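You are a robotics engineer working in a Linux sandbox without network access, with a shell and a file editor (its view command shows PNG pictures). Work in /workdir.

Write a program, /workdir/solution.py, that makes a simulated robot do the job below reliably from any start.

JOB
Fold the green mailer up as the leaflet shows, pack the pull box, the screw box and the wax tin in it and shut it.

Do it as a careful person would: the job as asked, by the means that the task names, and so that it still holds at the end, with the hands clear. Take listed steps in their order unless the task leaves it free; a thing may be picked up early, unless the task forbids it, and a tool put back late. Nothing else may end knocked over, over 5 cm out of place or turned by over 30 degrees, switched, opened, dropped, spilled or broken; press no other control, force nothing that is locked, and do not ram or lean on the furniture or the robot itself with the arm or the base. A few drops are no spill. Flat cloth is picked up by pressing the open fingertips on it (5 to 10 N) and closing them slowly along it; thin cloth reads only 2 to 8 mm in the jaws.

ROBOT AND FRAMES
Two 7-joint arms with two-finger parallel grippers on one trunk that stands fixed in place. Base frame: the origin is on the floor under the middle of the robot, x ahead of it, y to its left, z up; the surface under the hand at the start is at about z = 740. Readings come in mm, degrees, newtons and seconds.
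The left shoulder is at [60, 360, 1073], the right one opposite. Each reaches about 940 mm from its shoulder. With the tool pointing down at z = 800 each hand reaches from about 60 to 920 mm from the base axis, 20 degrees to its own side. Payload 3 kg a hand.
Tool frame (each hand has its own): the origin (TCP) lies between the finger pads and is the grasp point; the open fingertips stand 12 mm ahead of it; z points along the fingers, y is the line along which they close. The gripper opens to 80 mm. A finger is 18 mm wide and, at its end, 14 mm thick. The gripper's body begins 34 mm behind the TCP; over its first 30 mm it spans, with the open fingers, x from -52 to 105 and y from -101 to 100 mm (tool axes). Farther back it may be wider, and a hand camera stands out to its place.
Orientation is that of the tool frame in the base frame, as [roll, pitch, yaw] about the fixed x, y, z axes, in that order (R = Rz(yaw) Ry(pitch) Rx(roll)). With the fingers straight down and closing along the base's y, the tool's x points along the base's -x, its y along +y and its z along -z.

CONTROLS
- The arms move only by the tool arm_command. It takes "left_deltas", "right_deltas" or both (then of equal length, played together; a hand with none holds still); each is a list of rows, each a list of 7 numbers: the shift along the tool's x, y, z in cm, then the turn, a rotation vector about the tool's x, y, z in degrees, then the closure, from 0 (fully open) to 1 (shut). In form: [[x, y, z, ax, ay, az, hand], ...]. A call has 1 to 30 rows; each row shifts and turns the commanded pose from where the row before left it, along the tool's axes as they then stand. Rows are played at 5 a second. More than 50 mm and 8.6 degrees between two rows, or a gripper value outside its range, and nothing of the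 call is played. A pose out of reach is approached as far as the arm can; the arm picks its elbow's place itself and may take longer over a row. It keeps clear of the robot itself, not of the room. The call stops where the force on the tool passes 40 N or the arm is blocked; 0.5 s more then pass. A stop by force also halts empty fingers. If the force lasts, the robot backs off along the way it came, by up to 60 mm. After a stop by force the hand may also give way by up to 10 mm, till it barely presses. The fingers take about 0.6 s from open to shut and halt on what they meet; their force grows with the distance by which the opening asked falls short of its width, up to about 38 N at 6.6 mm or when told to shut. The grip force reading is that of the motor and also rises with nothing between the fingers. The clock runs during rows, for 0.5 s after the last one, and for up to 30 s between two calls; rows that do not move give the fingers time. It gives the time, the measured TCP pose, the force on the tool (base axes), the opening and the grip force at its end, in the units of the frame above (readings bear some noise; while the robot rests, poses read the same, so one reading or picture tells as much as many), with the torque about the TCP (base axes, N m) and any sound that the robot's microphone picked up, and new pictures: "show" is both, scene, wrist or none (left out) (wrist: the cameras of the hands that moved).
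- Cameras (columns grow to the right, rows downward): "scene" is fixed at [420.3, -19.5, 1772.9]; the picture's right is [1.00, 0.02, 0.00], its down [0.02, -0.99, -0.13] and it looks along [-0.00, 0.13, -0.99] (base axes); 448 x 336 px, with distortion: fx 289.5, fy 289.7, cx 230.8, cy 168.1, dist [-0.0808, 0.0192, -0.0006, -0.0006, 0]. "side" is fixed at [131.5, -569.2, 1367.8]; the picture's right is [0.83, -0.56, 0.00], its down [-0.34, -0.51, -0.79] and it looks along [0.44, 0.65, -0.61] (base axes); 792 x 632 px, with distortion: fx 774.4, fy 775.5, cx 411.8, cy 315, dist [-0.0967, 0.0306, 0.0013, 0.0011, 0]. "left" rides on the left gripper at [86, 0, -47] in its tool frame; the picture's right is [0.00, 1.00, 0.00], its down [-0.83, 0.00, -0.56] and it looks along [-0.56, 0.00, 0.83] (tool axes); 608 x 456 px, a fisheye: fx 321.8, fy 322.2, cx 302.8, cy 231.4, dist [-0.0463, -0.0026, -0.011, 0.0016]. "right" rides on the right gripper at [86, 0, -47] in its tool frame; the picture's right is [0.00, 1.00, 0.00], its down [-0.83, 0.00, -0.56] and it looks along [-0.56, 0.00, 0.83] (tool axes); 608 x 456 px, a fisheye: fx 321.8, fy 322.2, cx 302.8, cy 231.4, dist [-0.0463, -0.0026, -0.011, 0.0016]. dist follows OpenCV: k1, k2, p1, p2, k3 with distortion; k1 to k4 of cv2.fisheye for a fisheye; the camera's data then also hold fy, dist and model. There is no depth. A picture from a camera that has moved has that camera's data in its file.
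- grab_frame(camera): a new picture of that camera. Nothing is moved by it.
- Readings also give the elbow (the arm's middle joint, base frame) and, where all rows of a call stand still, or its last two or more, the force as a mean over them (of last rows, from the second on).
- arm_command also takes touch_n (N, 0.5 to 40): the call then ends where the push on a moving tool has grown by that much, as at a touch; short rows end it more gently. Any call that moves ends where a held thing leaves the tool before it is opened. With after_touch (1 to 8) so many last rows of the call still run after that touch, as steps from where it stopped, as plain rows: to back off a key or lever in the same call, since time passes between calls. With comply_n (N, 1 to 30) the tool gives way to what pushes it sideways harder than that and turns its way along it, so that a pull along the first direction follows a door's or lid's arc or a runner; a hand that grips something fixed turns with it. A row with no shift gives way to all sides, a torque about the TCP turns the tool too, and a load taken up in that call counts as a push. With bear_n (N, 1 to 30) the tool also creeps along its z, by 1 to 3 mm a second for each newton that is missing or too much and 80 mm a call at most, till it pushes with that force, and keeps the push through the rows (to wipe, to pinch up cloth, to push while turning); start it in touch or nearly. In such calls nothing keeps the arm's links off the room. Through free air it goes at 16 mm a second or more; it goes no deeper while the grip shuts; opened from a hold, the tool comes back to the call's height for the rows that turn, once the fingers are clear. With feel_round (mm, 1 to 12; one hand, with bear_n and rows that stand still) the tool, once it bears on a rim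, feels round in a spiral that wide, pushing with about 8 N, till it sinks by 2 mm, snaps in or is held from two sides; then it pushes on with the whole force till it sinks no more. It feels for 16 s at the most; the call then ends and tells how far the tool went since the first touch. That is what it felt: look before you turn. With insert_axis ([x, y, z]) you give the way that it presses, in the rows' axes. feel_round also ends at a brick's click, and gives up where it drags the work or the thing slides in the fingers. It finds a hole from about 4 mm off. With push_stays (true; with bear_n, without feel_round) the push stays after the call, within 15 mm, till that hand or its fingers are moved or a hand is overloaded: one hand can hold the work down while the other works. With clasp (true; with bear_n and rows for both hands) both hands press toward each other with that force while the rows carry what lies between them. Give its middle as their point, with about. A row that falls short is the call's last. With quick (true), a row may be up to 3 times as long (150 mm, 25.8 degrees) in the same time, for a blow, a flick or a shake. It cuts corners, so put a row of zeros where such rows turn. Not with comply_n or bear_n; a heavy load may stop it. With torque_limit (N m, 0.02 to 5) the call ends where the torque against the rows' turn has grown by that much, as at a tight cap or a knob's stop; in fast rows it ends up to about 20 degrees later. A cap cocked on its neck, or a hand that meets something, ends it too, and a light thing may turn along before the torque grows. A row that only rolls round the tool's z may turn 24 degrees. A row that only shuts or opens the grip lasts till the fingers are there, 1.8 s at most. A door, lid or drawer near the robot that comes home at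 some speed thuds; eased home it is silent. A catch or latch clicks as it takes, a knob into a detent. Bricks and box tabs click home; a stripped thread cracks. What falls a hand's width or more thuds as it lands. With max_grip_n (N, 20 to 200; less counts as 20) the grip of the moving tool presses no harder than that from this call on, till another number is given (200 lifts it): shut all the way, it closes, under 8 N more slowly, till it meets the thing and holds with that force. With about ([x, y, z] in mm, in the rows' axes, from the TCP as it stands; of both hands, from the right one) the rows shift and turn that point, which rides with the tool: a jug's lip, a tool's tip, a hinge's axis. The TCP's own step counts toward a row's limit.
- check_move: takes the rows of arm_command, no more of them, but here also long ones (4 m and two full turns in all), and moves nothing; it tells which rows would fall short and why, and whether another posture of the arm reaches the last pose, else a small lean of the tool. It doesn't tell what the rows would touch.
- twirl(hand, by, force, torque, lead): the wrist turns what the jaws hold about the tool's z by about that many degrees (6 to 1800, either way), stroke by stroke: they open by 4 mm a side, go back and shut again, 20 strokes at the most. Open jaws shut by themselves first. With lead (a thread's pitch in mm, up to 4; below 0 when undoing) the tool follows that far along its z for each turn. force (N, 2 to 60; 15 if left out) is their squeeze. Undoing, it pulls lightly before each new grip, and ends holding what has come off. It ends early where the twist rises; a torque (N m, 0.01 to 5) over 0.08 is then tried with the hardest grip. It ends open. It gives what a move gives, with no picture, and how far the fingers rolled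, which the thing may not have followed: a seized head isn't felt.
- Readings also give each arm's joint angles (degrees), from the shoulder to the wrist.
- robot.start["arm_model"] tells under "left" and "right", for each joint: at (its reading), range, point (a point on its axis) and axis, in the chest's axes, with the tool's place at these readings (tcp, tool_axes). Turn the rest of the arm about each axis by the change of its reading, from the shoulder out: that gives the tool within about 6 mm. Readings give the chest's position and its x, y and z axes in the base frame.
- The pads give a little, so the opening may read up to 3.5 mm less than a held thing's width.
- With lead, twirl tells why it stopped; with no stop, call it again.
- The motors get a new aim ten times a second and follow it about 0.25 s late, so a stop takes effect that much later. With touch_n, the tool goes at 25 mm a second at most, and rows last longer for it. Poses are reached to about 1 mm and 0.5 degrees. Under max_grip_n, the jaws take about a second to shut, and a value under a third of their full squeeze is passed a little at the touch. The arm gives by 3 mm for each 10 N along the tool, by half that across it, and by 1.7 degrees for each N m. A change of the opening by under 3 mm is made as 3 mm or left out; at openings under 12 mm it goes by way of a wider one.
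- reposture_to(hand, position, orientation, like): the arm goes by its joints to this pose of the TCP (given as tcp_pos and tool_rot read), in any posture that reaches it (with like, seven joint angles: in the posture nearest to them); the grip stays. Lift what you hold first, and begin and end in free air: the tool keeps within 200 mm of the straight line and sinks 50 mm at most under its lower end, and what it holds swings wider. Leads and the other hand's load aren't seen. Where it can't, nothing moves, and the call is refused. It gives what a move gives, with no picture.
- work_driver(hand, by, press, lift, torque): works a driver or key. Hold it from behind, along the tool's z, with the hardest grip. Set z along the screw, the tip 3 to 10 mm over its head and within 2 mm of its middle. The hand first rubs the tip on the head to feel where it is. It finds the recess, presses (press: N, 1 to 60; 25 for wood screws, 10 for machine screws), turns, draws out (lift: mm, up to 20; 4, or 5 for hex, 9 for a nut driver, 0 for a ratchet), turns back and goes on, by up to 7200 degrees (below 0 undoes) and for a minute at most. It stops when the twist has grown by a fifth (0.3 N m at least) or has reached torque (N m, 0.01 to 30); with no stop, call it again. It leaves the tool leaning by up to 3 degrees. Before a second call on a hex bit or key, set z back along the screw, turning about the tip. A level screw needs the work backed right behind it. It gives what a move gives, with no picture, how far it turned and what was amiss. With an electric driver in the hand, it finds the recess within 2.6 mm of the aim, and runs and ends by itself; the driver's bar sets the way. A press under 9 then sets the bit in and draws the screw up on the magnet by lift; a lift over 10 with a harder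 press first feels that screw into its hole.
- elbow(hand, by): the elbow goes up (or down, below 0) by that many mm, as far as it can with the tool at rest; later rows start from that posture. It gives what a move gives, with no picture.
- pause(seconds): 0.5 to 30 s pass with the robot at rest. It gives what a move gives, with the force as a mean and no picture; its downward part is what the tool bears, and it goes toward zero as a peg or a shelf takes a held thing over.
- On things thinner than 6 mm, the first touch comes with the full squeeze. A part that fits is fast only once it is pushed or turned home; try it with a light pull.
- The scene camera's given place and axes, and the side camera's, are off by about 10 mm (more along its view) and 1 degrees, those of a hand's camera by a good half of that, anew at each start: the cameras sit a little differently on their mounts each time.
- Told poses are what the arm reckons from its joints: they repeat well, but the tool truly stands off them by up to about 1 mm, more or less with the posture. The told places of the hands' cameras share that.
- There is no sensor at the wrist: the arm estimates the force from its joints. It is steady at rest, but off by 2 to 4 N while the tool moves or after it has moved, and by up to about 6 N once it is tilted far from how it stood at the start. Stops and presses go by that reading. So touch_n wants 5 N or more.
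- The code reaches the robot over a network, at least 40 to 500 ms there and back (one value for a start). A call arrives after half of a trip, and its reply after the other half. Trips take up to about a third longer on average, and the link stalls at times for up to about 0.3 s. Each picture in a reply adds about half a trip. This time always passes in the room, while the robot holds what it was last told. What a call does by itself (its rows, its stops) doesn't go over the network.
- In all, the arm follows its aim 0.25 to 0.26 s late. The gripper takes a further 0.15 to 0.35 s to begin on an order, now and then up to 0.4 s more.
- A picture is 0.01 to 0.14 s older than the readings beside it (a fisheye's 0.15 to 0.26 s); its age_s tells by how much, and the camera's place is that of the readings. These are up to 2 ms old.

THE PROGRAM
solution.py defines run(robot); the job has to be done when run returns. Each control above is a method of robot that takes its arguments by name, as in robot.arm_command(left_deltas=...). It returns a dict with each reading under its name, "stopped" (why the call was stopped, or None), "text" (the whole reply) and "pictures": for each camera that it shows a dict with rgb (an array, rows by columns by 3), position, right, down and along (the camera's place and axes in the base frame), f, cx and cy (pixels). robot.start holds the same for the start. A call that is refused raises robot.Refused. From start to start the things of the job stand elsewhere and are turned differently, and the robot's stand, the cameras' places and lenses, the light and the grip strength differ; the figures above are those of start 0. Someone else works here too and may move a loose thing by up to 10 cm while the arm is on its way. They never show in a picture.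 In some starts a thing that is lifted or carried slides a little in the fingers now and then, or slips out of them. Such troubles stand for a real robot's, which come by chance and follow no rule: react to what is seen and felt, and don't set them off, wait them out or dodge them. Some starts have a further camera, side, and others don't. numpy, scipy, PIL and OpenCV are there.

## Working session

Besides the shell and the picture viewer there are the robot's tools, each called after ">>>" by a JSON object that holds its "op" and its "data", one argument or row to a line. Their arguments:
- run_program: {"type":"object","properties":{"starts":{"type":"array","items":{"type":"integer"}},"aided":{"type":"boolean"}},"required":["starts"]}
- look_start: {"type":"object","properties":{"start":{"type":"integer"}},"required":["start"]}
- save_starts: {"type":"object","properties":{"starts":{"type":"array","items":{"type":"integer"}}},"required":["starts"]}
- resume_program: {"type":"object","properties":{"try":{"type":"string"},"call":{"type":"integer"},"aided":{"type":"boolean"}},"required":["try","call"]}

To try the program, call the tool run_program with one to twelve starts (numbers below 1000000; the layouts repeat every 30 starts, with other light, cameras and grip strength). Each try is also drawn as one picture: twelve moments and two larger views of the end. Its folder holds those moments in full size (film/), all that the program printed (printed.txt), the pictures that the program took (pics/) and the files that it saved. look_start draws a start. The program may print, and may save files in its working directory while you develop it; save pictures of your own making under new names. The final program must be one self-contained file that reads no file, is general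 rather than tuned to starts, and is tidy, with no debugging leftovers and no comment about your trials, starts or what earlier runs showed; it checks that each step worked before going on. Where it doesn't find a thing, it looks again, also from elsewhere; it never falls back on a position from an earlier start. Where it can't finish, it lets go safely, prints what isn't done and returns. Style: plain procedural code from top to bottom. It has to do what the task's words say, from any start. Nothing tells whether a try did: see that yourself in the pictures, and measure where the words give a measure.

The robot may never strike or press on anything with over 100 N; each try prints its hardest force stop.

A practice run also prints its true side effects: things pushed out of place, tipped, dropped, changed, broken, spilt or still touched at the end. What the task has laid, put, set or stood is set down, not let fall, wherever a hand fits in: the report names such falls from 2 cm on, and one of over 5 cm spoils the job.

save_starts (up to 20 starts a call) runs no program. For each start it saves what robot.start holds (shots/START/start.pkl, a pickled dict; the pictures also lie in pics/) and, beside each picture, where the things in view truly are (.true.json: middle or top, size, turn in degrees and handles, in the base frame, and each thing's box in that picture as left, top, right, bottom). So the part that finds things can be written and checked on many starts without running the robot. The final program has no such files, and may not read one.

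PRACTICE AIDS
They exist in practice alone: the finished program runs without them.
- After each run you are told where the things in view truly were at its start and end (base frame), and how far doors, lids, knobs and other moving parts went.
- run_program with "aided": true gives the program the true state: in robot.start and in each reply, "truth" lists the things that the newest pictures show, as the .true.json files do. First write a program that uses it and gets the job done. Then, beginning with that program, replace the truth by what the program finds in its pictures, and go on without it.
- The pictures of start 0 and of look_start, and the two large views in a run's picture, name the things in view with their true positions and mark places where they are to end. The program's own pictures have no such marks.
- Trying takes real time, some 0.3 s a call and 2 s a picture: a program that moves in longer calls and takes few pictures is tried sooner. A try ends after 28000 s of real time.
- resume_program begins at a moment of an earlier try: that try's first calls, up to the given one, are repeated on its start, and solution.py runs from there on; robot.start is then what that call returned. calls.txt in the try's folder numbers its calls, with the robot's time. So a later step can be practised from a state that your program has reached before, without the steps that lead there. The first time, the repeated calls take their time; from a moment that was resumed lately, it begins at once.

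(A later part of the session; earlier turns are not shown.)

```bash
cd /workdir; cat src/3_prepare.py src/9_run.py; cat mk.sh
```

```text
# ---------------------------------------------------------------- surveying the table

MAP_X, MAP_Y = np.arange(100, 1100, 5), np.arange(-700, 701, 5)


def overview(x=500):
    """Pictures of the whole table from both hands, each from far out and from near the middle."""
    views = []
    for y in (430, 170):
        for hand, side in SIDE.items():
            rise(hand, 310)
            swing(hand, (np.array([x, y * side, TABLE + 310]), downward(90 * side), 80))
        views += photograph(*HANDS)
    return views


def find_blank(views):
    """A rough model of the flat blank, set on the largest green patch."""
    green = np.max([top_view(view, 'vote', MAP_X, MAP_Y) for view in views], axis=0) > 0.5
    count, _, stats, centres = cv2.connectedComponentsWithStats(cv2.morphologyEx(np.uint8(green), cv2.MORPH_OPEN, np.ones((3, 3))))
    require(count > 1, 'no green blank is in view')
    centre = centres[1 + stats[1:, cv2.CC_STAT_AREA].argmax()] * 5 + [MAP_X[0], MAP_Y[0]]
    trials = [{**S['model'], 'x': centre[0] - 62 * cosd(yaw), 'y': centre[1] - 62 * sind(yaw), 'yaw': yaw} for yaw in range(-180, 180, 10)]
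    trials.sort(key=lambda trial: -overlap(views, trial))
    return max((climb(views, trial, {'x': 20, 'y': 20, 'yaw': 4}) for trial in trials[:4]), key=lambda trial: overlap(views, trial))


def calibrate(views):
    """Finds the blank's place together with how each camera sits, from pictures with different headings."""
    x, y = S['model']['x'], S['model']['y']
    views = list(views)
    for hand, side in SIDE.items():
        above = S['aim'][hand]
        for place, heading in (([x + 60, y + 110 * side, TABLE + 200], 60), ([max(x - 10, 410), y + 20 * side, TABLE + 200], 180)):
            play({OTHER[hand]: [(np.array([500, y - 330 * side, TABLE + 310]), None, None)]})
            swing(hand, (np.array(place), downward(heading * side), 80))
            views += photograph(hand)
        rise(hand, 310)
        swing(hand, above)
    mounts = {(hand, k): 4 if k < 3 else 0.6 for hand in HANDS for k in range(6)}
    model, agreement = refine(views, S['model'], {'x': 30, 'y': 30, 'yaw': 10, **mounts}, reaches=(24, 24, 16, 8, 5, 3, 3))
    require(agreement > 0.8, 'the pictures of the blank disagree')
    S['model'] = model


def near_edge(views):
    """The x of the table's edge: the last step from dark to light before the blank that runs all the way across."""
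    light = np.ma.masked_equal(np.vstack([top_view(view, 'tone', MAP_X, np.arange(-400, 401, 10))[..., 0] for view in views]), 0)
    steps = np.ma.median(light[:, 3:] - light[:, :-3], axis=0).filled(0)
    found = MAP_X[:-3][(steps > 0.25) & (MAP_X[:-3] < S['model']['x'] - 60)]
    return found.max() if len(found) else np.vstack(faces(S['model'], UP))[:, 0].min()


def map_table(views):
    """Notes where the table is bare, and where the mailer has room between its edge and the leaflet's stand."""
    edge = near_edge(views)
    bare = np.uint8(np.min([top_view(view, 'vote', MAP_X, MAP_Y) for view in views], axis=0) < -0.5)
    for outline in faces(S['model'], UP):
        cv2.fillPoly(bare, [np.int32((outline[:, :2] - [MAP_X[0], MAP_Y[0]]) / 5 + 0.5)], 1)
    S['table'] = cv2.morphologyEx(bare, cv2.MORPH_CLOSE, np.ones((15, 15))) * (MAP_X > edge)
    middle = S['table'][np.abs(MAP_Y) <= 300]
    behind = (MAP_X > S['model']['x'] + 100) & (middle.min(0) == 0)
    stand = MAP_X[behind.argmax()] if behind.any() else MAP_X[-1]
    S['work'] = max(edge + 80, min(450, stand - 270))
    S['flat'] = max(edge + 30, min(450, stand - 295))
    S['crease'] = max(edge - 25, min(420, stand - 325))
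    S['stand'] = stand


def survey():
    """Finds the blank, the bare table and the things; each new attempt looks from another place."""
    for hand in HANDS:
        rise(hand, 310)
    play({hand: [(np.array([500, 300 * side, TABLE + 330]), None, None)] for hand, side in SIDE.items()})
    views = overview((500, 440, 560)[S['attempt']])
    S['model'] = find_blank(views[2:])
    calibrate(views[2:])
    map_table(views)
    for name in THINGS:
        S['things'][name] = spot(views, name)


# ---------------------------------------------------------------- handling the things

def thing_outline(name):
    (x, y, yaw), (length, breadth, height) = S['things'][name], THINGS[name]
    if name == 'wax tin':
        points = length / 2 * np.column_stack([cosd(np.arange(0, 360, 15)), sind(np.arange(0, 360, 15))])
    else:
        points = rim(np.array([(-1, -1), (1, -1), (1, 1), (-1, 1)]) * [length / 2, breadth / 2])
    return np.column_stack([points @ rot(UP, yaw)[:2, :2].T + [x, y], np.full(len(points), TABLE + height)])


def obstacles(name):
    """Points of the mailer, of the other things and of the stand's foot."""
    stand = [(S['stand'] + 0.3 * w, y, TABLE + w) for y in range(-300, 301, 15) for w in (30, 100, 250)]
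    others = [thing_outline(other) for other, place in S['things'].items() if other != name and place is not None]
    return np.vstack([*faces(S['model'], UP), stand, *others])


def room_to_grasp(name, heading, span):
    """How near the open hand comes to anything else on its way down over a thing."""
    opening = min(80, span + 26)
    parts = [((-9, 9), (opening / 2, opening / 2 + 22), 4), ((-9, 9), (-opening / 2 - 22, -opening / 2), 4),
             ((-21, 21), (-101, 101), 45), ((-52, 113), (-17, 17), 55)]
    local = (obstacles(name) - [*S['things'][name][:2], TABLE]) @ rot(UP, heading)
    room = np.inf
    for xs, ys, height in parts:
        points = local[local[:, 2] > height, :2]
        gap = np.abs(points - [np.mean(xs), np.mean(ys)]) - [np.ptp(xs) / 2, np.ptp(ys) / 2]
        room = min(room, gap.max(1).min(initial=np.inf))
    return room


def choose_grasp(name, hand, spans):
    """The heading with most room among those that close the fingers on one of these spans of the thing."""
    yaw, (length, breadth, _) = S['things'][name][2], THINGS[name]
    if name == 'wax tin':
        options = [(heading, length) for heading in range(0, 360, 15)]
    else:
        options = [(yaw + quarter * 90, (breadth, length)[quarter % 2]) for quarter in range(4)]
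    options = [(heading, span) for heading, span in options if span in spans]
    return max(options, key=lambda option: min(room_to_grasp(name, *option), 12)
               - abs(wrap(option[0] - 150 * SIDE[hand])) / 60 - 99 * (abs(wrap(option[0] - 120 * SIDE[hand])) > 140))


def locate(name):
    """Where a thing was last seen; for a lost one the whole table is searched, from one place after another."""
    for x in (500, 420, 600):
        if S['things'][name] is None:
            S['things'][name] = spot(overview(x), name)
    require(S['things'][name] is not None, f'the {name} is nowhere to be seen')
    return S['things'][name]


def nearer_hand(name):
    return 'left' if locate(name)[1] > S['model']['y'] else 'right'


def approach(name, spans):
    """Brings the nearer hand close above a thing, looking until it lies where it was last seen."""
    for height in (75, 75, 100, 100, 130, 130):
        place, hand = locate(name), nearer_hand(name)
        heading, span = choose_grasp(name, hand, spans)
        above = np.array([*place[:2], TABLE + THINGS[name][2] + height]), downward(heading), min(80, span + 26)
        if np.linalg.norm(S['aim'][hand][0] - above[0]) > 30 or (S['aim'][hand][1].T @ above[1]).trace() < 2.8:
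            make_way(OTHER[hand])
            rise(hand)
            swing(hand, (np.array([max(place[0], 400), place[1], TABLE + 280]), *above[1:]))
        play({hand: [above]})
        S['things'][name] = seen = spot(photograph(hand), name, place, 130)
        if seen is not None and np.linalg.norm(seen[:2] - place[:2]) < 6:
            turned = 0 if name == 'wax tin' else wrap(seen[2] - place[2], 180)
            if abs(turned) < 8:
                return hand, heading + turned, span
    raise Setback(f'the {name} does not keep its place')


def holds(hand, span):
    return abs(width(hand) + 1 - span) < 4


def pick(name, spans):
    """Takes a thing by its upper part and lifts it just clear of the others."""
    hand, heading, span = approach(name, spans)
    place = np.array([*S['things'][name][:2], TABLE + THINGS[name][2] - 1])
    play({hand: [(place + 30 * UP, downward(heading), None)]}, step=15)
    play({hand: [(place, None, None)]}, step=5, touch_n=9)
    grip(hand, 0)
    require(holds(hand, span), f'the fingers missed the {name}')
    play({hand: [(place + 25 * UP, None, None)]}, step=8)
    return hand, heading, span


def free_place(name):
    """The nearest bare place for a thing that is out of the way of the folding."""
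    side = SIDE[nearer_hand(name)]
    reach = THINGS[name][0] / 2 + 20
    margin = cv2.distanceTransform(S['table'], cv2.DIST_L2, 5) * 5
    others = obstacles(name)[:, :2]
    places = [(x, side * y) for x in range(440, 700, 20) for y in range(440, 541, 20)
              if margin[(side * y - MAP_Y[0]) // 5, (x - MAP_X[0]) // 5] > reach + 10
              and np.linalg.norm(others - (x, side * y), axis=1).min() > reach + 30]
    require(places, f'there is no room for the {name}')
    return np.array(min(places, key=lambda place: abs(place[0] - S['things'][name][0]) + 3 * abs(place[1])))


def set_aside(name):
    """Carries a thing to a free place on its side and turns it so that it is easily taken again."""
    hand, heading, span = pick(name, [span for span in THINGS[name][:2] if span < 70])
    turn = 0 if name == 'wax tin' else wrap(90 * (name == 'screw box') - S['things'][name][2], 180)
    turn = turn if abs(wrap(heading + turn - 120 * SIDE[hand])) < 140 else 0
    target = np.array([*free_place(name), S['aim'][hand][0][2]])
    play({hand: [(target, downward(heading + turn), None)]}, step=20)
    play({hand: [(target - 24.5 * UP, None, None)]}, step=6)
    grip(hand, min(80, span + 16))
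    play({hand: [(target + 50 * UP, None, None)]}, step=15)
    S['things'][name] = spot(photograph(hand), name, target, 130)
    rise(hand)


def clear_space():
    for name in ('wax tin', 'screw box', 'pull box'):
        if abs(locate(name)[1]) < 410:
            set_aside(name)
        require(abs(locate(name)[1]) >= 410, f'the {name} is still in the way')


def square_blank():
    """Sets the fingertips in two opposite inner corners of the flat blank and steers it square before the robot."""
    def corner(hand, gap, w=1.4):
        side = SIDE[hand]
        return put([side * diagonal * (79 + gap), side * (151 + gap), w], downward(90 * side), opening=14)

    def strain(diagonal):
        """How far the arms would have to stretch, fold up or cross for this pair of corners."""
        left, right = (to_base(([side * diagonal * 89, side * 161, 0], None, None))[0][:2] for side in (1, -1))
        reaches = np.linalg.norm([left - (60, 360), right - (60, -360)], axis=1)
        return np.abs(reaches - 530).max() - 0.3 * (left[1] - right[1])

    for _ in range(5):
        look()
        x, y, yaw = S['model']['x'], S['model']['y'], wrap(S['model']['yaw'])
        if abs(x - S['flat']) < 6 and abs(y) < 10 and abs(yaw) < 3:
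            return
        diagonal = min((1, -1), key=strain)
        go_both({hand: [corner(hand, 10, 150), corner(hand, 10, 12)] for hand in HANDS})
        go_both({hand: [corner(hand, 10), corner(hand, 1.5)] for hand in HANDS}, step=2)
        paths = {hand: [] for hand in HANDS}
        for share in np.linspace(0, 1, 13)[1:]:
            S['model'] = {**S['model'], 'x': x + (S['flat'] - x) * share ** (0.7 if x > S['flat'] else 2),
                          'y': y * (1 - share), 'yaw': yaw * (1 - share)}
            for hand in HANDS:
                paths[hand].append(to_base(corner(hand, 1.5)))
        play(paths, step=7, turn=3)
        go_both({hand: [corner(hand, 8, 3), corner(hand, 8, 12)] for hand in HANDS}, step=3)
    raise Setback('the blank does not come to lie square')


# ---------------------------------------------------------------- the job

STEPS = [
    ('find the mailer', survey, ()),
    ('clear the space round it', clear_space, ()),
    ('lay it square', square_blank, ()),
    ('raise the back wall', bend_back_wall, ()),
    ('raise the front wall', bend_front_wall, ()),
    ('fold the left side', fold_side, ('left',)),
    ('fold the right side', fold_side, ('right',)),
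    ('fold the right wing', fold_wing, ('right',)),
    ('fold the left wing', fold_wing, ('left',)),
    ('fold the flap', fold_flap, ()),
    ('pack the pull box', pack, ('pull box', 48, lay_across)),
    ('slide it to the back', slide_to_back, ()),
    ('pack the screw box', pack, ('screw box', 56, lay_in_front)),
    ('pack the wax tin', pack, ('wax tin', 49, lay_in_front)),
    ('shut the lid', shut_lid, ())]


def begin(robot):
    S.clear()
    S.update(robot=robot, reading=robot.start, views=None, clicks=0, loose=[], things=dict.fromkeys(THINGS))
    S['contents'] = np.zeros((len(FLOOR_V), len(FLOOR_U)), bool)
    S['aim'] = {hand: (*measured(hand), float(np.clip(width(hand), 0, 80))) for hand in HANDS}
    S['model'] = dict.fromkeys(['x', 'y', 'yaw', *PANELS, *((hand, k) for hand in HANDS for k in range(6))], 0.0)


def run(robot):
    begin(robot)
    for number, (title, step, arguments) in enumerate(STEPS):
        for attempt in range(8 if step in (clear_space, pack) else 3):
            S['attempt'] = attempt
            try:
                step(*arguments)
                break
            except (Setback, robot.Refused) as problem:
                print(f'Could not {title}: {problem}')
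                withdraw()
        else:
            print('Not done: ' + ', '.join(title for title, _, _ in STEPS[number:]))
            return
    print('The mailer is folded, packed and shut.')
# sh mk.sh FIRST LAST TRIES [run folder]  -> debug build;  sh mk.sh final -> clean build
if [ "$1" = final ]; then cat src/*.py > solution.py; exit; fi
cat src/*.py dev/dbg.py > solution.py; if [ -n "$X" ]; then cat dev/$X.py >> solution.py; fi
python - "$@" >> solution.py <<'P'
import sys,base64
f,l,t=map(int,sys.argv[1:4]); st=None
if len(sys.argv)>4:
    st=base64.b64encode(open(f'runs/{sys.argv[4]}/state_{f-1}.pkl','rb').read()).decode()
    import re
    tm=[x.split()[2] for x in open(f'runs/{sys.argv[4]}/log.txt') if x.startswith(f'== {f-1} ')][0]
    print([x.strip() for x in open(f'runs/{sys.argv[4]}/calls.txt') if abs(float(x.split()[1])-float(tm))<3],tm,file=sys.stderr)
print(f'FIRST, LAST, TRIES, STATE = {f}, {l}, {t}, {st!r}')
P
```

```bash
cd /workdir; cat src/5_lid.py
```

```text
# ---------------------------------------------------------------- the lid's wings and flap

def fold_wing(hand):
    """Pushes a wing of the upright lid far in while the other hand holds the front wall."""
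    side, name, R = SIDE[hand], hand + ' wing', from_side(SIDE[hand], 65, 90)
    finger = (0, -22 * np.sign(R[2, 1]), 12)

    def push(angle):
        point = [56.5 - 42 * sind(angle), side * (82 + 42 * cosd(angle)), 125]
        return touch(point, [cosd(angle), side * sind(angle), 0], rot(UP, side * np.interp(angle, [90, 150], [0, 15])) @ R, finger, (9, 7))

    look()
    if S['model'][name] > 78:
        return
    take_front_wall(OTHER[hand], 26)
    ready(hand, [70, 250 * side, 210], R, 30)
    go(hand, put([85, 200 * side, 125], R, finger), push(-25))
    go(hand, *map(push, [*range(0, 121, 15), 130, 140, 148, 155, 162]), step=8)
    rest(DWELL)
    go(hand, *map(push, range(140, 59, -15)), put([0, 220 * side, 150], R, finger), step=15)
    leave_front_wall(OTHER[hand])
    expect(**{name: 87})
    look()
    require(S['model'][name] > 78, f'the {name} does not stay folded')


def take_side_wall(y=0, lean=38):
    """The left hand pinches its side wall near the front, leaning clear of the lid, and slides the mailer to this y."""
    place, R = np.array([-29, 90, 52]), downward(180, -lean)
    ready('left', [-50, 170, 250], downward(180), 44)
    go('left', (place + [-28, 30, 70], None, None), (place + [-20, 0, 40], R, None))
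    go('left', (place, R, None), step=15)
    grip('left', 0)
    require(holds_card('left', 3), 'the fingers missed the side wall')
    carry_to(S['work'], y, 'left', 4)
    shift('left', [0, 0, -3], step=2)


def leave_side_wall():
    shift('left', [0, 0, 3])
    grip('left', 32)
    place = aim('left')[0]
    go('left', (place + [-20, 0, 27], None, None), (place + [-22, 55, 30], downward(180, -25), None),
       (place + [-15, 140, 55], downward(180), None), (place + [60, 200, 130], None, None), step=20)


def along_lid(angle):
    """The direction of a lid that has swung forward from upright by this angle."""
    return np.array([-sind(angle), 0, cosd(angle)])


def flap_crease(angle, v):
    return np.array([56.5, v, 60.5]) + 109.5 * along_lid(angle)


def fold_flap():
    """Holds the flap upright and carries it back and down, which creases the flap and leaves the lid wide open."""
    def hold(angle, reach=42):
        return flap_crease(angle, -35) + reach * UP, astride(90, -1), None

    look()
    if S['model']['lid'] < -50 and S['model']['flap'] > 45:
        return
    take_side_wall()
    ready('right', [20, -150, 280], astride(90, -1), 48)
    go('right', hold(0, 90), hold(0))
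    grip('right', 0)
    require(holds_card('right'), 'the fingers missed the flap')
    go('right', *map(hold, range(-5, -111, -5)), step=10)
    rest(DWELL)
    go('right', *map(hold, range(-105, -59, 5)), step=10)
    grip('right', 40)
    go('right', hold(-60, 110), ([60, -200, 260], None, None))
    leave_side_wall()
    expect(lid=-60, flap=60)
    look()
    require(S['model']['lid'] < -50 and S['model']['flap'] > 45, 'the lid does not stay open')


# ---------------------------------------------------------------- packing

FLOOR_U, FLOOR_V = np.arange(-54, 55), np.arange(-83, 84)


def mark_contents(view):
    """A map of the mailer's floor, rows along v and columns along u, that marks whatever is not green card."""
    origin, turn = mailer_frame()
    points = np.dstack([*np.meshgrid(FLOOR_U, FLOOR_V), np.full((len(FLOOR_V), len(FLOOR_U)), 24)])
    tone = sample(view['tone'], project(view, origin + points @ turn.T, S['model']))
    soft = cv2.GaussianBlur(tone, (0, 0), 1.5)
    fading = 0.15 * np.minimum(soft[..., 0] + 1.2, 0)  # deep shade drains the card's tints
    marks = np.uint8(((tone[..., 1] < 0.45 + fading) | (soft[..., 2] < -0.22 + fading)) & (soft[..., 0] > -1.7))
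    outlines, _ = cv2.findContours(marks, cv2.RETR_EXTERNAL, cv2.CHAIN_APPROX_SIMPLE)
    return cv2.morphologyEx(cv2.fillPoly(marks, outlines, 1), cv2.MORPH_OPEN, np.ones((11, 11)), borderValue=0) > 0


def contents(hand):
    """Looks into the mailer from straight above."""
    make_way(OTHER[hand])
    rise(hand, 215)
    go(hand, ([55, 0, 215], downward(180), 80))
    views = photograph(hand)
    require(fit(views), 'the mailer does not look as it should')
    return mark_contents(views[0])


def free_until(v, span):
    """The u up to which the floor is free, from the front wall on, in a lane of this span."""
    lane = S['contents'][np.abs(FLOOR_V - v) < span / 2].any(0)
    return FLOOR_U[lane.argmax() if lane.any() else -1]


def bring_in(hand, name, span, R, place):
    """Carries a thing low to the mailer's side and lifts it over the wall to above a place (u, v)."""
    low, high = THINGS[name][2] + 25, THINGS[name][2] + 76
    beside = (125 + THINGS[name][0] / 2) * SIDE[hand]
    S['things'][name] = None
    go(hand, ([place[0], 1.15 * beside, low], R, None), ([place[0], beside, high], R, None), ([*place, high], R, None), step=25)
    require(holds(hand, span), f'the {name} slipped out')


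def slide_mailer(y):
    """Moves the open mailer sideways."""
    make_way('right')
    take_side_wall(y, 0)
    shift('left', [0, 0, 3])
    grip('left', 32)
    shift('left', [0, 0, 40], step=10)
    look()


def make_room(name, span):
    """Parts a thing from the mailer or from the others, if the hand has no room to close on this span of it."""
    hand = nearer_hand(name)
    if room_to_grasp(name, *choose_grasp(name, hand, [span])) > 5:
        return
    y = S['things'][name][1]
    if abs(y - S['model']['y']) < 230:
        slide_mailer(y - 240 * SIDE[hand])
    else:
        set_aside(name)


def lay_across(name, span):
    """Sets the long box down across the middle of the floor, with the hand leaning clear of the lid."""
    hand = pick(name, [span])[0]
    bring_in(hand, name, span, rot(ACROSS, -10) @ downward(90 * SIDE[hand]), (0, 0))
    go(hand, ([0, 0, 75], None, None), ([6, 0, 41], None, None), step=8)
    grip(hand, span + 6)
    go(hand, ([0, 0, 75], None, None), ([-20, 0, 140], None, None), step=10)
    return hand, False


def lay_in_front(name, span):
    """Sets a small thing before the long box, out of the flap's way; without room there it goes on top."""
    length, breadth, height = THINGS[name]
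    hand = pick(name, [span])[0]
    lanes = [side * (54.5 - length / 2) for side in (-SIDE[hand], SIDE[hand])]
    places = [(min(free_until(v, length - 8), 5) - breadth / 2 - 1.5, v, 3) for v in lanes if free_until(v, length - 8) - breadth > -52]
    u, v, ground = places[0] if places else (26, -lanes[0], 30)
    bring_in(hand, name, span, downward(180), (u, 0.8 * v))
    go(hand, ([u, 0.85 * v, height + 44], None, None), ([u, v, ground + height + 12.5], None, None), step=7)
    shift(hand, [3, 0, 0])
    grip(hand, span + 5.5)
    shift(hand, [0, 0, 40], [-10, 0, 120], step=10)
    return hand, not places


def lies_inside(name):
    place = np.append(locate(name)[:2], TABLE)
    origin, turn = mailer_frame()
    return (np.abs((place - origin) @ turn)[:2] < (45, 70)).all()


def pack(name, span, lay):
    """Packs a thing, held by this span, unless it is seen to lie inside already."""
    def gained(marks):
        return marks.sum() > S['contents'].sum() + 700

    look()
    marks = contents('right') if S['things'][name] is None else S['contents']
    if not gained(marks) and not lies_inside(name):
        make_room(name, span)
        hand, stacked = lay(name, span)
        marks = contents(hand)
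        require(stacked or gained(marks), f'the {name} is not seen inside')
    if abs(S['model']['y']) > 25:
        slide_mailer(0)
    S['contents'] = marks


def slide_to_back():
    """Pushes the long box against the back wall with both fingers."""
    look()
    S['contents'] = contents('left')
    start = max(free_until(0, 90) - 14, -43)
    require(free_until(0, 90) > start + 8, 'there is no room for the fingers before the pull box')
    go('left', ([start, 0, 140], downward(180), 48), ([start, 0, 70], None, None))
    go('left', ([start, 0, 33], None, None), step=8)
    go('left', ([3, 0, 33], None, None), ([-8, 0, 33], None, None), step=4)
    go('left', ([-20, 0, 140], None, None))
    S['contents'] = contents('left')
    require(free_until(0, 90) > -2, 'the pull box does not lie at the back wall')


# ---------------------------------------------------------------- shutting

def tuck_lid_in():
    """One right finger swings the lid over by its flap and tucks the flap in; the other presses the lid home."""
    upright = astride(90, -1)

    def push_flap(lid, flap, pitch):
        R, heel = rot(ACROSS, -pitch) @ upright, 14 * (lid + flap - 90 < pitch)
        point = flap_crease(lid, -35) + (30 + heel) * along_lid(lid + flap) + 1.5 * along_lid(lid + flap - 90)
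        return put(point, R, (0, 21 + heel, 12), 42)

    def swing_lid(angles, span, pitches):
        go('right', *[push_flap(angle, 88, np.interp(angle, span, pitches)) for angle in angles], step=8)

    def press_lid(lid, opening=80):
        point = flap_crease(lid, -35) - 31 * along_lid(lid) + 1.5 * along_lid(lid - 90)
        return put(point, rot(ACROSS, -np.interp(lid, [68, 90], [22, 10])) @ upright, (0, -opening / 2, 12), opening)

    lid = S['model']['lid']
    start = push_flap(lid, S['model']['flap'] - 25, -15)
    take_side_wall()
    ready('right', [100, -170, 280], start[1], 42)
    go('right', (start[0] + 70 * UP, None, None), start)
    go('right', push_flap(lid, 60, -15), push_flap(lid + 2, 75, -15), step=6)
    swing_lid(np.linspace(lid + 8, 15, 11), [-30, 18], [-15, 0])
    leave_side_wall()
    swing_lid([22, 29, 36, 42, 48], [18, 48], [0, 15])
    backstop = downward(180, 45)
    ready('left', [90, 260, 200], backstop, 80)
    go('left', put([100, 150, 90], backstop, (9, 0, 12)), put([85, 20, 52], backstop, (9, 0, 12)))
    go('left', put([57.5, 20, 52], backstop, (9, 0, 12)), step=4)
    go('right', *[push_flap(lid, flap, np.interp(lid, [48, 64], [15, 22]))
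                  for lid, flap in ((52, 99), (56, 109), (60, 112), (64, 112), (68, 106))], step=3)
    go('right', *[press_lid(68, opening) for opening in range(44, 81, 6)], *map(press_lid, (76, 84, 90, 93)), step=3)
    rest(DWELL)
    shift('left', [28, 0, 0], [40, 230, 70])
    shift('right', [0, 0, 12], step=3)
    shift('right', [0, 0, 70], [50, -150, 160])
    expect(lid=90)
    expect(flap=90, left_wing=90, right_wing=90, loose=False)


def shut_lid():
    """Shuts the open lid, then sees from low on both sides that it stays down."""
    look()
    if S['model']['lid'] < 5:
        tuck_lid_in()
    for hand in HANDS:
        stand_by(hand, 0, 260, 180)
    require(fit(photograph(*HANDS)) and S['model']['lid'] > 81, 'the lid does not stay shut')
```

```bash
cd /workdir; ls runs/080_start99 runs/080_start99/pics | head -120; grep -n "left the tool" runs/080_start99/calls.txt | head; tail -80 runs/080_start99/calls.txt | cut -c1-200 | head -5; cat runs/080_start82/printed.txt; grep -n -i "stop\|limit" runs/080_start82/calls.txt | head
```

```text
runs/080_start99:
calls.txt
film
film.png
pics
printed.txt
solution.py

runs/080_start99/pics:
000_left.json
000_left.png
000_right.json
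000_right.png
000_scene.json
000_scene.png
000_side.json
000_side.png
007_left.json
007_left.png
008_right.json
008_right.png
013_left.json
013_left.png
014_right.json
014_right.png
019_left.json
019_left.png
024_left.json
024_left.png
032_right.json
032_right.png
037_right.json
037_right.png
046_right.json
046_right.png
059_right.json
059_right.png
066_right.json
066_right.png
079_right.json
079_right.png
086_left.json
086_left.png
087_right.json
087_right.png
102_left.json
102_left.png
103_right.json
103_right.png
166_left.json
166_left.png
167_right.json
167_right.png
190_left.json
190_left.png
191_right.json
191_right.png
202_left.json
202_left.png
250_left.json
250_left.png
251_right.json
251_right.png
263_right.json
263_right.png
306_left.json
306_left.png
307_right.json
307_right.png
334_left.json
334_left.png
335_right.json
335_right.png
362_left.json
362_left.png
363_right.json
363_right.png
390_left.json
390_left.png
391_right.json
391_right.png
397_left.json
397_left.png
410_left.json
410_left.png
415_left.json
415_left.png
416_right.json
416_right.png
420_left.json
420_left.png
428_left.json
428_left.png
433_left.json
433_left.png
434_right.json
434_right.png
439_right.json
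439_right.png
453_right.json
453_right.png
458_left.json
458_left.png
459_right.json
459_right.png
465_right.json
465_right.png
481_left.json
481_left.png
482_right.json
482_right.png
486_right.json
486_right.png
491_left.json
491_left.png
492_right.json
492_right.png
496_left.json
496_left.png
497_right.json
651 1317.8 s arm_command
652 1318.8 s pause
653 1318.9 s grab_frame
654 1320.0 s reposture_to
655 1321.1 s arm_command
The mailer is folded, packed and shut.
```

```bash
cd /workdir; cat src/4_tray.py; cat dev/dbg.py; cat dev/x4.py; ls dev
```

```text
# ---------------------------------------------------------------- raising the back and the front wall

def holds_card(hand, layers=1):
    return abs(width(hand) - 3 * layers) < 1.2 + 0.4 * layers


def pin_back_wall(w, v=-16):
    """Where the left fingertips bear on the flat back wall; the one in line with the right hand bears more."""
    return put([78, v, w], rot([1, 0, 0], 0.8) @ downward(180, 42), (-9, 0, 12), 80)


def lift_front_edge(squeeze):
    """A right finger pad presses on the front edge and lifts it by friction, until it keeps a bend."""
    def pad(angle, depth, dw=0):
        radius, tilt = 171 - depth, 6 * min(angle / 12, 1)
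        point = [56.5 - radius * cosd(angle) + tilt * sind(angle), -64, 0.6 + radius * sind(angle) + tilt * cosd(angle) + dw]
        return put(point, astride(87.5, -1), (0, 38, 12), 76)

    go('right', pad(0, -10, 150), pad(0, -10, 10))
    go('right', pad(0, -8, -1.8), pad(0, -4, -1.8), step=1.5)
    before = lag('left')[0] - lag('right')[0]
    go('right', pad(0, 6.3, -1.8), step=1.5)
    felt = lag('left')[0] - lag('right')[0] - before
    depth = 6.3 + np.clip(squeeze - felt, -2.5, 3.5)
    go('right', pad(0, depth, -1.8), step=1.5)
    go('right', *[pad(angle, depth - angle / 60) for angle in range(1, 44, 3)], step=4)
    rest(5)
    go('right', *[pad(angle, depth - angle / 60) for angle in range(40, 27, -3)], pad(20, depth - 3.3), pad(14, depth - 4.3), pad(14, -25), step=6)


def fork_front_edge():
    """Slips one right finger under the raised front edge, lifts it further and takes hold of it."""
    def fork(angle, radius=159):
        opening = 76 if angle < 30 else 40
        point = [56.5 - radius * cosd(angle), -62, 1.5 + radius * sind(angle)]
        return put(point, astride(np.interp(angle, [5, 20], [55, 47]), -1), (0, opening / 2, 12), opening)

    go('right', fork(12, 205), fork(3, 190), fork(3.4), *map(fork, range(8, 51, 4)), step=10)
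    go('right', floor_raised(55), step=10)
    grip('right', 0)


def floor_raised(angle, front=0, dw=0):
    """Where the right hand holds the front wall when the floor stands at an angle and the wall is bent from it."""
    hinge = np.array([56.5 - 113 * cosd(angle), -62, 1.5 + 113 * sind(angle) + dw])
    return hinge + 52 * np.array([-cosd(angle + front), 0, sind(angle + front)]), astride(angle + front, -1), None


def carry_to(x, y=0, hand='right', step=15):
    """Slides the mailer, which this hand holds, until it lies square before the robot at this place."""
    held = aim(hand)
    S['model'] = {**S['model'], 'x': x, 'y': y, 'yaw': 0}
    go(hand, (*held, None), step=step, turn=2)


def take_front_edge():
    """Gets hold of the front edge of the flat blank with the right hand, while the left one pins the back wall."""
    for squeeze in (6.5, 7.5, 5.5, 6.5):
        look()
        ready('left', [60, 200, 250], *pin_back_wall(0)[1:])
        ready('right', [-170, -140, 250], astride(87.5, -1), 76, ELBOW_OUT)
        go('left', pin_back_wall(120, 60), pin_back_wall(30))
        go('left', pin_back_wall(10), pin_back_wall(-4), step=2)
        if S['model']['back'] < 11:
            lift_front_edge(squeeze)
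        else:
            go('right', ([-190, -62, 100], None, None))
        fork_front_edge()
        go('left', pin_back_wall(15), step=3)
        shift('left', [20, 60, 70], [0, 230, 200])
        if holds_card('right'):
            return expect(floor=0, loose=False)
        expect(floor=6, back=6)
        withdraw()
    raise Setback('the front edge does not come up')


def bend_back_wall():
    """Turns the floor over onto the lid by its front edge; laid down again, it leaves the back wall standing."""
    look()
    if S['model']['back'] > 58:
        return
    take_front_edge()
    carry_to(S['crease'])
    pin = downward(270, 42)
    ready('left', [130, 200, 250], pin, 56)
    go('left', put([186, 45, 100], pin, (-9, 0, 12)), put([186, 45, 10], pin, (-9, 0, 12)))
    go('left', put([186, 45, -1.5], pin, (-9, 0, 12)), step=1.5)
    go('right', *[floor_raised(angle, dw=1.5) for angle in range(62, 103, 5)], step=15)
    shift('left', [0, 0, 16], step=3)
    shift('left', [0, 150, 100], [-80, 300, 230])
    for angle in range(110, 141, 5):
        behind = 0.6 * max(0, angle - 125)
        ahead = np.interp(angle, [120, 140], [14, 0])  # the hinge slides back only once the floor leans well over
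        place = floor_raised(angle, -behind, np.interp(angle, [120, 135], [2.5, 0]))[0] + [ahead, 0, 0]
        go('right', (place, astride(angle - 1.4 * behind, -1), None), step=15)
    rest(DWELL)
    go('right', *[floor_raised(angle, dw=9) for angle in range(130, 54, -5)], step=12)
    carry_to(S['flat'])
    go('right', *[floor_raised(angle, 55 - angle, 6) for angle in range(50, -1, -5)], step=12)
    carry_to(S['work'])
    go('right', floor_raised(0, 55, -1), step=1.2)
    go('right', *[floor_raised(0, angle, -1) for angle in (60, 70, 80, 90, 90, 90, 90, 80, 70, 58)], step=5)
    expect(back=69, front=43, lid=0, flap=0)
    grip('right', 44)
    shift('right', [-20, 0, 30], [-30, 0, 100], step=10)
    look()
    require(S['model']['back'] > 58, 'the back wall does not stay up')


def bend_front_wall():
    """The left hand pins the floor while the right fingertips push the front wall far over."""
    R = downward(180, -28)

    def push(angle):
        return touch([-56.5 - 46 * cosd(angle), -45, 1.5 + 46 * sind(angle)], [-sind(angle), 0, -cosd(angle)], R, opening=50)

    look()
    if S['model']['front'] > 80:
        return
    start = S['model']['front'] - 16
    ready('left', [11, 150, 260], downward(180, 7), 80)
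    go('left', ([11, 98, 113], None, None), ([11, 98, 23], None, None))
    go('left', ([11, 98, 9.5], None, None), step=1.5)
    ready('right', [-130, -90, 250], R, 50)
    go('right', ([-150, -45, 100], R, None), ([-150, -45, 60], R, None), push(start))
    go('right', *map(push, np.linspace(start, 120, 10)), step=10)
    go('right', *map(push, range(128, 159, 6)), step=1.7)
    rest(DWELL)
    go('right', *map(push, range(150, 59, -10)), ([-150, -45, 60], R, None), step=10)
    go('right', ([-140, -70, 200], R, None))
    shift('left', [0, 0, 14], step=3)
    shift('left', [0, 0, 90], [-10, 70, 220])
    expect(front=91, left_front_ear=-26, right_front_ear=-26)
    look()
    require(S['model']['front'] > 80, 'the front wall does not stay up')


# ---------------------------------------------------------------- folding the side walls

def take_front_wall(hand, v):
    """Pinches the front wall, v from its middle on the hand's side, and presses the mailer to the table."""
    side, angle = SIDE[hand], S['model']['front']
    R, place = astride(90, side), np.array([-56.5, v * side, 46.5])
    over = place - [45 * cosd(angle), 0, 0]
    ready(hand, [-90, 170 * side, 260], R, 40)
    go(hand, (over + [-50, 0, 70], R, None), (over + [-10, 0, 50], R, None))
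    go(hand, (over + [-4, 0, 0], R, None), step=15)
    go(hand, (place, R, 0))
    rest(0.5)
    require(holds_card(hand), 'the fingers missed the front wall')
    carry_to(S['work'], 0, hand, 4)
    shift(hand, [0, 0, -3.5], step=2)
    expect(front=90, loose=False)


def leave_front_wall(hand):
    shift(hand, [0, 0, 3.5])
    grip(hand, 40)
    shift(hand, [-4, 0, 55], [-50, 0, 70], [-50, 130 * SIDE[hand], 200], step=20)


def fold_ears(hand):
    """Pushes the front ear and then the back ear far in, until they stay across the side."""
    side, finger = SIDE[hand], (0, -25 * SIDE[hand], 12)
    outside, behind, inside = downward(180, 0, -22 * side), downward(180 + 90 * side, 65), downward(180, -26, -15 * side)

    def front(angle):
        point = [-56.5 + 42 * sind(angle), side * (90 + 42 * cosd(angle)), 42]
        return touch(point, [-cosd(angle), side * sind(angle), 0], outside, finger, (9, 7), 36)

    def back(angle, R):
        point = [56.5 - 44 * sind(angle), side * (90 + 44 * cosd(angle)), 36]
        return touch(point, [cosd(angle), side * sind(angle), 0], R, *((finger, (9, 7)) if R is inside else ()))

    ready(hand, [-20, 220 * side, 250], outside, 36)
    go(hand, put([-105, 135 * side, 90], outside, finger), front(-55))
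    go(hand, *map(front, [*range(-45, 91, 15), *range(100, 146, 9)]), step=10)
    rest(DWELL)
    go(hand, *map(front, range(135, 59, -15)), put([-20, 160 * side, 80], outside, finger), step=15)
    expect(**{hand + ' front ear': 86}, loose=False)
    go(hand, put([0, 200 * side, 120], outside, opening=0), put([100, 200 * side, 60], behind),
       put([100, 180 * side, 36], behind), put([100, 133 * side, 36], behind), step=25)
    go(hand, put([60, 133 * side, 36], behind), *[back(angle, behind) for angle in range(20, 91, 10)], step=10)
    go(hand, back(70, behind), back(50, behind), put([40, 170 * side, 45], behind), step=15)
    go(hand, put([0, 220 * side, 120], behind), put([-10, 170 * side, 90], inside, finger, 36), put([35, 148 * side, 36], inside, finger))
    go(hand, *[back(angle, inside) for angle in [*range(50, 101, 10), *range(110, 147, 9)]], step=10)
    rest(DWELL)
    go(hand, *[back(angle, inside) for angle in range(135, 59, -15)], put([10, 180 * side, 100], inside, finger), step=15)
    expect(**{hand + ' back ear': 83}, loose=False)


def raise_side(hand):
    """The holding hand tips the mailer so that this one gets under the side panel and can push it up."""
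    side, holder, low = SIDE[hand], OTHER[hand], from_side(SIDE[hand], 46, 0)
    held, hinge = aim(holder), np.array([56.5, 0, 0])

    def tipped(angle, dw=3):
        return hinge + rot(ACROSS, angle) @ (held[0] + dw * UP - hinge), rot(ACROSS, angle) @ held[1], None

    def under(angle, radius=108, R=low, u=-32):
        return touch([u, side * (93.5 + radius * cosd(angle)), 1.5 + radius * sind(angle)], [0, side * sind(angle), -cosd(angle)], R)

    def on_table(v, w):
        return put([-32, v * side, w], low, (-9, 0, 12))

    ready(hand, [-10, 220 * side, 200], low, 0)
    go_both({hand: [on_table(232, 100), on_table(232, 2)], holder: [tipped(0), tipped(18)]})
    go_both({hand: [on_table(217, 2), on_table(212, 12), under(22, 112), under(30, 110), under(35)],
             holder: [tipped(18), tipped(18), tipped(12), tipped(0, 5), tipped(0, 1.5)]}, step=5)
    go(hand, *[under(40 + 40 * k, R=from_side(side, 46 - 16 * k, 90 * k), u=-32 + 26 * k) for k in np.linspace(0, 1, 9)], step=10)
    require(holds_card(holder), 'the front wall slipped out')


def push_back_wall(hand):
    """Leaves the front wall and pushes the lid's top forward until the back wall stands square."""
    v, u = 50 * SIDE[hand], 56.5 + 190 * cosd(S['model']['back']) / sind(S['model']['back'])
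    shift(hand, [0, 0, 2])
    grip(hand, 60)
    shift(hand, [0, 0, 70], step=10)
    go(hand, ([-20, v, 250], astride(90, SIDE[hand]), None), ([u - 4, v, 250], None, None), ([u - 4, v, 202], None, None))
    go(hand, ([(u + 35) / 2, v, 210], None, None), ([18, v, 212], None, None), step=8)


def latch_side(hand):
    """A pinch brings the inner wall's tabs over the floor's slots, rocking starts them and the palm presses them home."""
    side = SIDE[hand]

    def seat(opening, w, lean=0):
        return [-6, (95 - max(opening, 9) / 2) * side, w], from_side(side, lean, 90), opening

    def palm(w):
        return put([-6, 87 * side, w], from_side(side, -7, 90), (0, 0, -35.4), 32)

    S['clicks'] = 0
    go(hand, seat(30, 34), step=2)
    for w in (26, 24, 23, 22):
        go(hand, seat(24, 32), *[seat(0, 32)] * 3, step=2)
        go(hand, seat(0, 32, 6), *[seat(0, w, lean) for lean in (6, -8, 6, -8)], seat(0, 31), step=2, turn=3)
        if S['clicks']:
            break
    require(S['clicks'], f'the tabs of the {hand} side wall did not click home')
    grip(hand, 32)
    go(hand, palm(66), palm(55), palm(55), palm(66), seat(32, 34), step=1.5, turn=3)


def roll_side(hand):
    """One finger backs the outer wall while the other rolls the inner wall over it and into the floor's slots."""
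    side, holder = SIDE[hand], OTHER[hand]

    def over(angle, lean, opening, spare=0):
        R = from_side(side, lean, 90)
        top = np.array([-6, side * (93.5 - 7 * sind(angle / 2)), 61 + 7 * cosd(angle / 2)])
        along, normal = np.array([0, -side * sind(angle), cosd(angle)]), [0, side * cosd(angle), sind(angle)]
        place = touch(top + 44 * along, normal, R, (0, -side * (opening / 2 + 7), 12), (9, 7))[0]
        gap = side * (place + R @ [0, side * opening / 2, 12])[1] - 95.5 - spare
        if angle > 70 or (angle > 30 and gap < 0):
            place = place + along * gap / sind(angle)
        return place, R, opening

    go(hand, over(-22, 30, 50), step=3)
    go(hand, *[over(angle, 35, 50, 6) for angle in range(-15, 66, 10)], step=6)
    go(hand, over(72, 35, 50, 5), over(80, 35, 50, 2), over(88, 33, 50), step=4)
    leaning = S['model']['back'] < 86
    if leaning:
        push_back_wall(holder)
    else:
        leave_front_wall(holder)
    go(hand, over(95, 28, 44), over(100, 24, 38), over(110, 16, 38), over(120, 16, 38),
       over(130, 8, 38), over(137, 8, 38), over(144, 3, 38), step=4)
    latch_side(hand)
    shift(hand, [0, 0, 65], [-30, 130 * side, 125])
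    if leaning:
        shift(holder, [40, 0, 0], [40, 0, 50], [-20, -120 * side, 70], step=15)
    expect(back=91, **{f'{hand} {panel}': angle for panel, angle in
                       (('front ear', 90), ('back ear', 90), ('outer wall', 90), ('wall top', 90), ('inner wall', 90))}, loose=False)


def fold_side(hand):
    look()
    if S['model'][hand + ' inner wall'] == 90:
        return
    take_front_wall(OTHER[hand], 64)
    look(hand)
    fold_ears(hand)
    raise_side(hand)
    roll_side(hand)
    look()




# ======== debug layer
import pickle, time
import builtins
def print(*a):
    with open('log.txt', 'a') as f: builtins.print(*a, file=f)
np.set_printoptions(precision=1, suppress=True, linewidth=200)
TN = {'front': 'front wall', 'back': 'back wall', 'lid': 'lid', 'flap': 'tuck flap', 'left wing': 'left lid wing', 'right wing': 'right lid wing'}
def short(n): return ''.join(w[0] for w in n.split()).upper() if ' ' in n else n
D = {'T': {}, 'n': 0, 'save': True}
def _truth(r):
    if r.get('truth'): D['T'] = {t['name'].replace('green mailer ', ''): t for t in r['truth']}
def tstr():
    T = D['T']; m = T.get('green mailer')
    return (f"({m['centre'][0]:.0f},{m['centre'][1]:.0f},{m['centre'][2]:.0f},{wrap(m['yaw'] + 90):.0f},t{m['tilt']}) " if m else '') + ' '.join(
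        f"{short(n)}={T[TN.get(n, n)]['now']:.0f}" for n in PANELS if TN.get(n, n) in T and abs(T[TN.get(n, n)]['now']) > 1.5)
def mstr(m): return f"({m['x']:.1f},{m['y']:.1f},{m['yaw']:.1f}) " + ' '.join(f"{short(n)}={m[n]:.0f}" for n in S['loose'])
_note = note
def note(r):
    _note(r); _truth(r)
    odd = [l for l in r['text'].split('\n') if not l.startswith(('left_', 'right_', 'time_s', 'chest', 'truth', 'left joints', 'right joints', 'stops so far')) and l.strip()]
    if odd: print('  TEXT', r['time_s'], ' '.join(odd)[:340], *((r['left_joint angles'], r['right_joint angles'], r['left_tcp_pos'], r['right_tcp_pos'], r['right_tool_rot']) if 'reach' in r['text'] else ()))
    if D.get('trace'):
        import inspect
        f = [x for x in inspect.stack()[1:] if x.function not in ('play', 'go', 'go_both', 'shift', 'grip', 'rest', 'swing', 'ready', 'rise', 'stand_by', 'photograph')][0]
        open('joints.txt', 'a').write(f"{r['time_s']} {f.function}:{f.lineno} {list(r['left_joint angles'])} {list(r['right_joint angles'])}\n")
        print(f"  {r['time_s']:.0f} {f.function}:{f.lineno}", *(f"{h[0]}({','.join(f'{c:.1f}' for c in mailer_frame()[1].T @ (measured(h)[0] - mailer_frame()[0]))}) w{r[h + '_width']} F{np.linalg.norm(r[h + '_force']):.0f}" for h in HANDS if measured(h)[0][2] < 985), tstr()) if min(measured(h)[0][2] for h in HANDS) < 985 else None
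def photograph(*hands):
    rest(0.5); out = []
    for h in hands:
        r = S['robot'].grab_frame(camera=h); T0 = D['T']; _truth(r); D['T'] = {**T0, **D['T']}
        out.append(make_view(h, r['pictures'][h]))
        if D['save']: pickle.dump(dict(hand=h, pic=r['pictures'][h], truth=D['T'], model=dict(S['model']), loose=list(S['loose'])), open(f"v{D['n']:03d}.pkl", 'wb'))
        D['n'] += 1
    return out
_refine = refine
def refine(views, model, spread, *a, **k):
    m, q = _refine(views, model, spread, *a, **k)
    print(f"  fit v{D['n'] - 1} q={q:.2f}", mstr(m), '|', tstr())
    if ('left', 0) in spread: print('  mount', *(np.round([m[h, i] for i in range(6)], 2).tolist() for h in HANDS))
    return m, q
_match, _spot = match, spot
def match(*a):
    r = _match(*a)
    if a[5] == 1: D['sc'].append(round(float(r[0]), 2))
    return r
def spot(views, name, *a, **k):
    D['sc'] = []; r = _spot(views, name, *a, **k); t = D['T'].get(name)
    print(f"  spot v{D['n'] - 1}", name, r, D['sc'], '|', t and (t['centre'], t['yaw'], t['tilt']))
    return r
_mark = mark_contents
def mark_contents(view):
    m = _mark(view); cv2.imwrite(f"m{D['n'] - 1:03d}.png", np.uint8(m) * 255); o, T = mailer_frame()
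    print('  contents', m.sum(), {n: (T.T @ (np.array(D['T'][n]['centre']) - o)).round().tolist() for n in THINGS if n in D['T']})
    return m
_play = play
def play(paths, *a, **k):
    want = {h: next((w[0] for w in reversed(p) if w[0] is not None), S['aim'][h][0]) for h, p in paths.items()}
    _play(paths, *a, **k)
    for h in paths:
        d = np.linalg.norm(measured(h)[0] - want[h]); F = np.linalg.norm(S['reading'][h + '_force'])
        if d > 3 + 0.35 * F: print(f"  TEXT astray {S['reading']['time_s']} {h} {d:.1f} F{F:.0f}")
def keep(tag):
    st = {k: v for k, v in S.items() if k not in ('robot', 'reading', 'views')}
    pickle.dump(st, open(f"state_{tag}.pkl", 'wb')); print('==', tag, S['reading']['time_s'])
_clip = np.clip
D['trace'] = True
def run(robot):
    import traceback
    begin(robot); D['robot'] = robot
    if STATE:
        import base64; aim0 = S['aim']; S.update(pickle.loads(base64.b64decode(STATE))); D['n'] = 100
    for number, (title, step, arguments) in enumerate(STEPS):
        if not FIRST <= number <= LAST: continue
        for attempt in range(8 if TRIES > 1 and step in (clear_space, pack) else TRIES):
            S['attempt'] = attempt
            try:
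                step(*arguments); keep(number)
                if number == 0: print({k: S[k] for k in ('work', 'flat', 'crease', 'stand')})
                break
            except (Setback, robot.Refused) as problem:
                print(f'Could not {title}: {problem}', [f'{x.name}:{x.lineno}' for x in traceback.extract_tb(problem.__traceback__)]); builtins.print(f'Could not {title}: {problem}')
                if TRIES > 1: withdraw()
        else: return
    builtins.print('ok')

_bring = bring_in
DROPPED = set()
def bring_in(hand, name, span, R, place):
    if name in DROPPED: return _bring(hand, name, span, R, place)
    DROPPED.add(name); S['things'][name] = None
    L, B, H = THINGS[name]
    R2 = downward(180) if name == 'pull box' else downward(90 * SIDE[hand]) if name == 'wax tin' else R
    go(hand, ([0, 260 * SIDE[hand], H + 25], R2, None), step=25)
    if name == 'screw box':
        go(hand, ([-10, 150 * SIDE[hand], H + 40], R2, None), step=15)
    else:
        go(hand, ([-10, (135 if name == 'pull box' else 125) * SIDE[hand], H + 40], R2, None), step=15)
    grip(hand, min(80, span + 8))
    raise Setback('forced drop')
a.py
b.py
c.py
cam.py
crop.py
dbg.py
dry.py
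ed.py
f.py
g.py
geo.py
h.py
i.py
ik.py
inside.pkl
jl.py
last_dbg.py
lg.sh
lib.py
lib0.py
m.py
m2.py
m3.py
m4.py
mock.py
n.py
o.py
src_073
sum.sh
vp.py
x1.py
x2.py
x3.py
x4.py
x5.py
x6.py
xx.sh
```

```bash
cd /workdir; sed -n 430,490p runs/080_start99/calls.txt | tr '\n' ';'; python - <<'P'
from PIL import Image
fs=['439_right','453_right','458_left','459_right','465_right','481_left','482_right','486_right']
W=Image.new('RGB',(608*3,456*3))
for i,f in enumerate(fs):
    W.paste(Image.open(f'runs/080_start99/pics/{f}.png'),(608*(i%3),456*(i//3)))
W.resize((1368,1026)).save('view/a.png')
P
```

```text
430 967.1 s grab_frame;431 968.9 s reposture_to;432 971.8 s arm_command;433 972.9 s pause;434 973.0 s grab_frame;435 974.8 s reposture_to;436 976.7 s arm_command;437 979.8 s reposture_to;438 980.9 s pause;439 980.9 s grab_frame;440 981.1 s grab_frame;441 983.5 s reposture_to;442 985.9 s reposture_to;443 987.0 s pause;444 987.1 s grab_frame;445 987.2 s grab_frame;446 991.3 s reposture_to;447 994.3 s reposture_to;448 995.4 s pause;449 995.5 s grab_frame;450 995.6 s grab_frame;451 997.5 s reposture_to;452 999.4 s reposture_to;453 1000.5 s pause;454 1000.6 s grab_frame;455 1000.7 s grab_frame;456 1004.4 s reposture_to;457 1005.4 s reposture_to;458 1006.4 s arm_command;459 1008.2 s arm_command;460 1009.2 s pause;461 1009.3 s grab_frame;462 1011.0 s arm_command;463 1012.8 s arm_command;464 1014.6 s arm_command;465 1016.0 s arm_command;466 1020.3 s arm_command;467 1021.9 s pause;468 1023.0 s arm_command;469 1024.6 s arm_command;470 1026.2 s arm_command;471 1029.6 s reposture_to;472 1030.9 s arm_command;473 1032.3 s reposture_to;474 1033.7 s reposture_to;475 1034.8 s pause;476 1034.8 s grab_frame;477 1034.9 s grab_frame;478 1036.7 s reposture_to;479 1039.8 s arm_command;480 1040.8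 s pause;481 1040.9 s grab_frame;482 1042.7 s reposture_to;483 1043.9 s arm_command;484 1047.0 s reposture_to;485 1048.0 s pause;486 1048.1 s grab_frame;487 1048.2 s grab_frame;488 1050.7 s reposture_to;489 1053.1 s reposture_to;490 1054.1 s pause;
```

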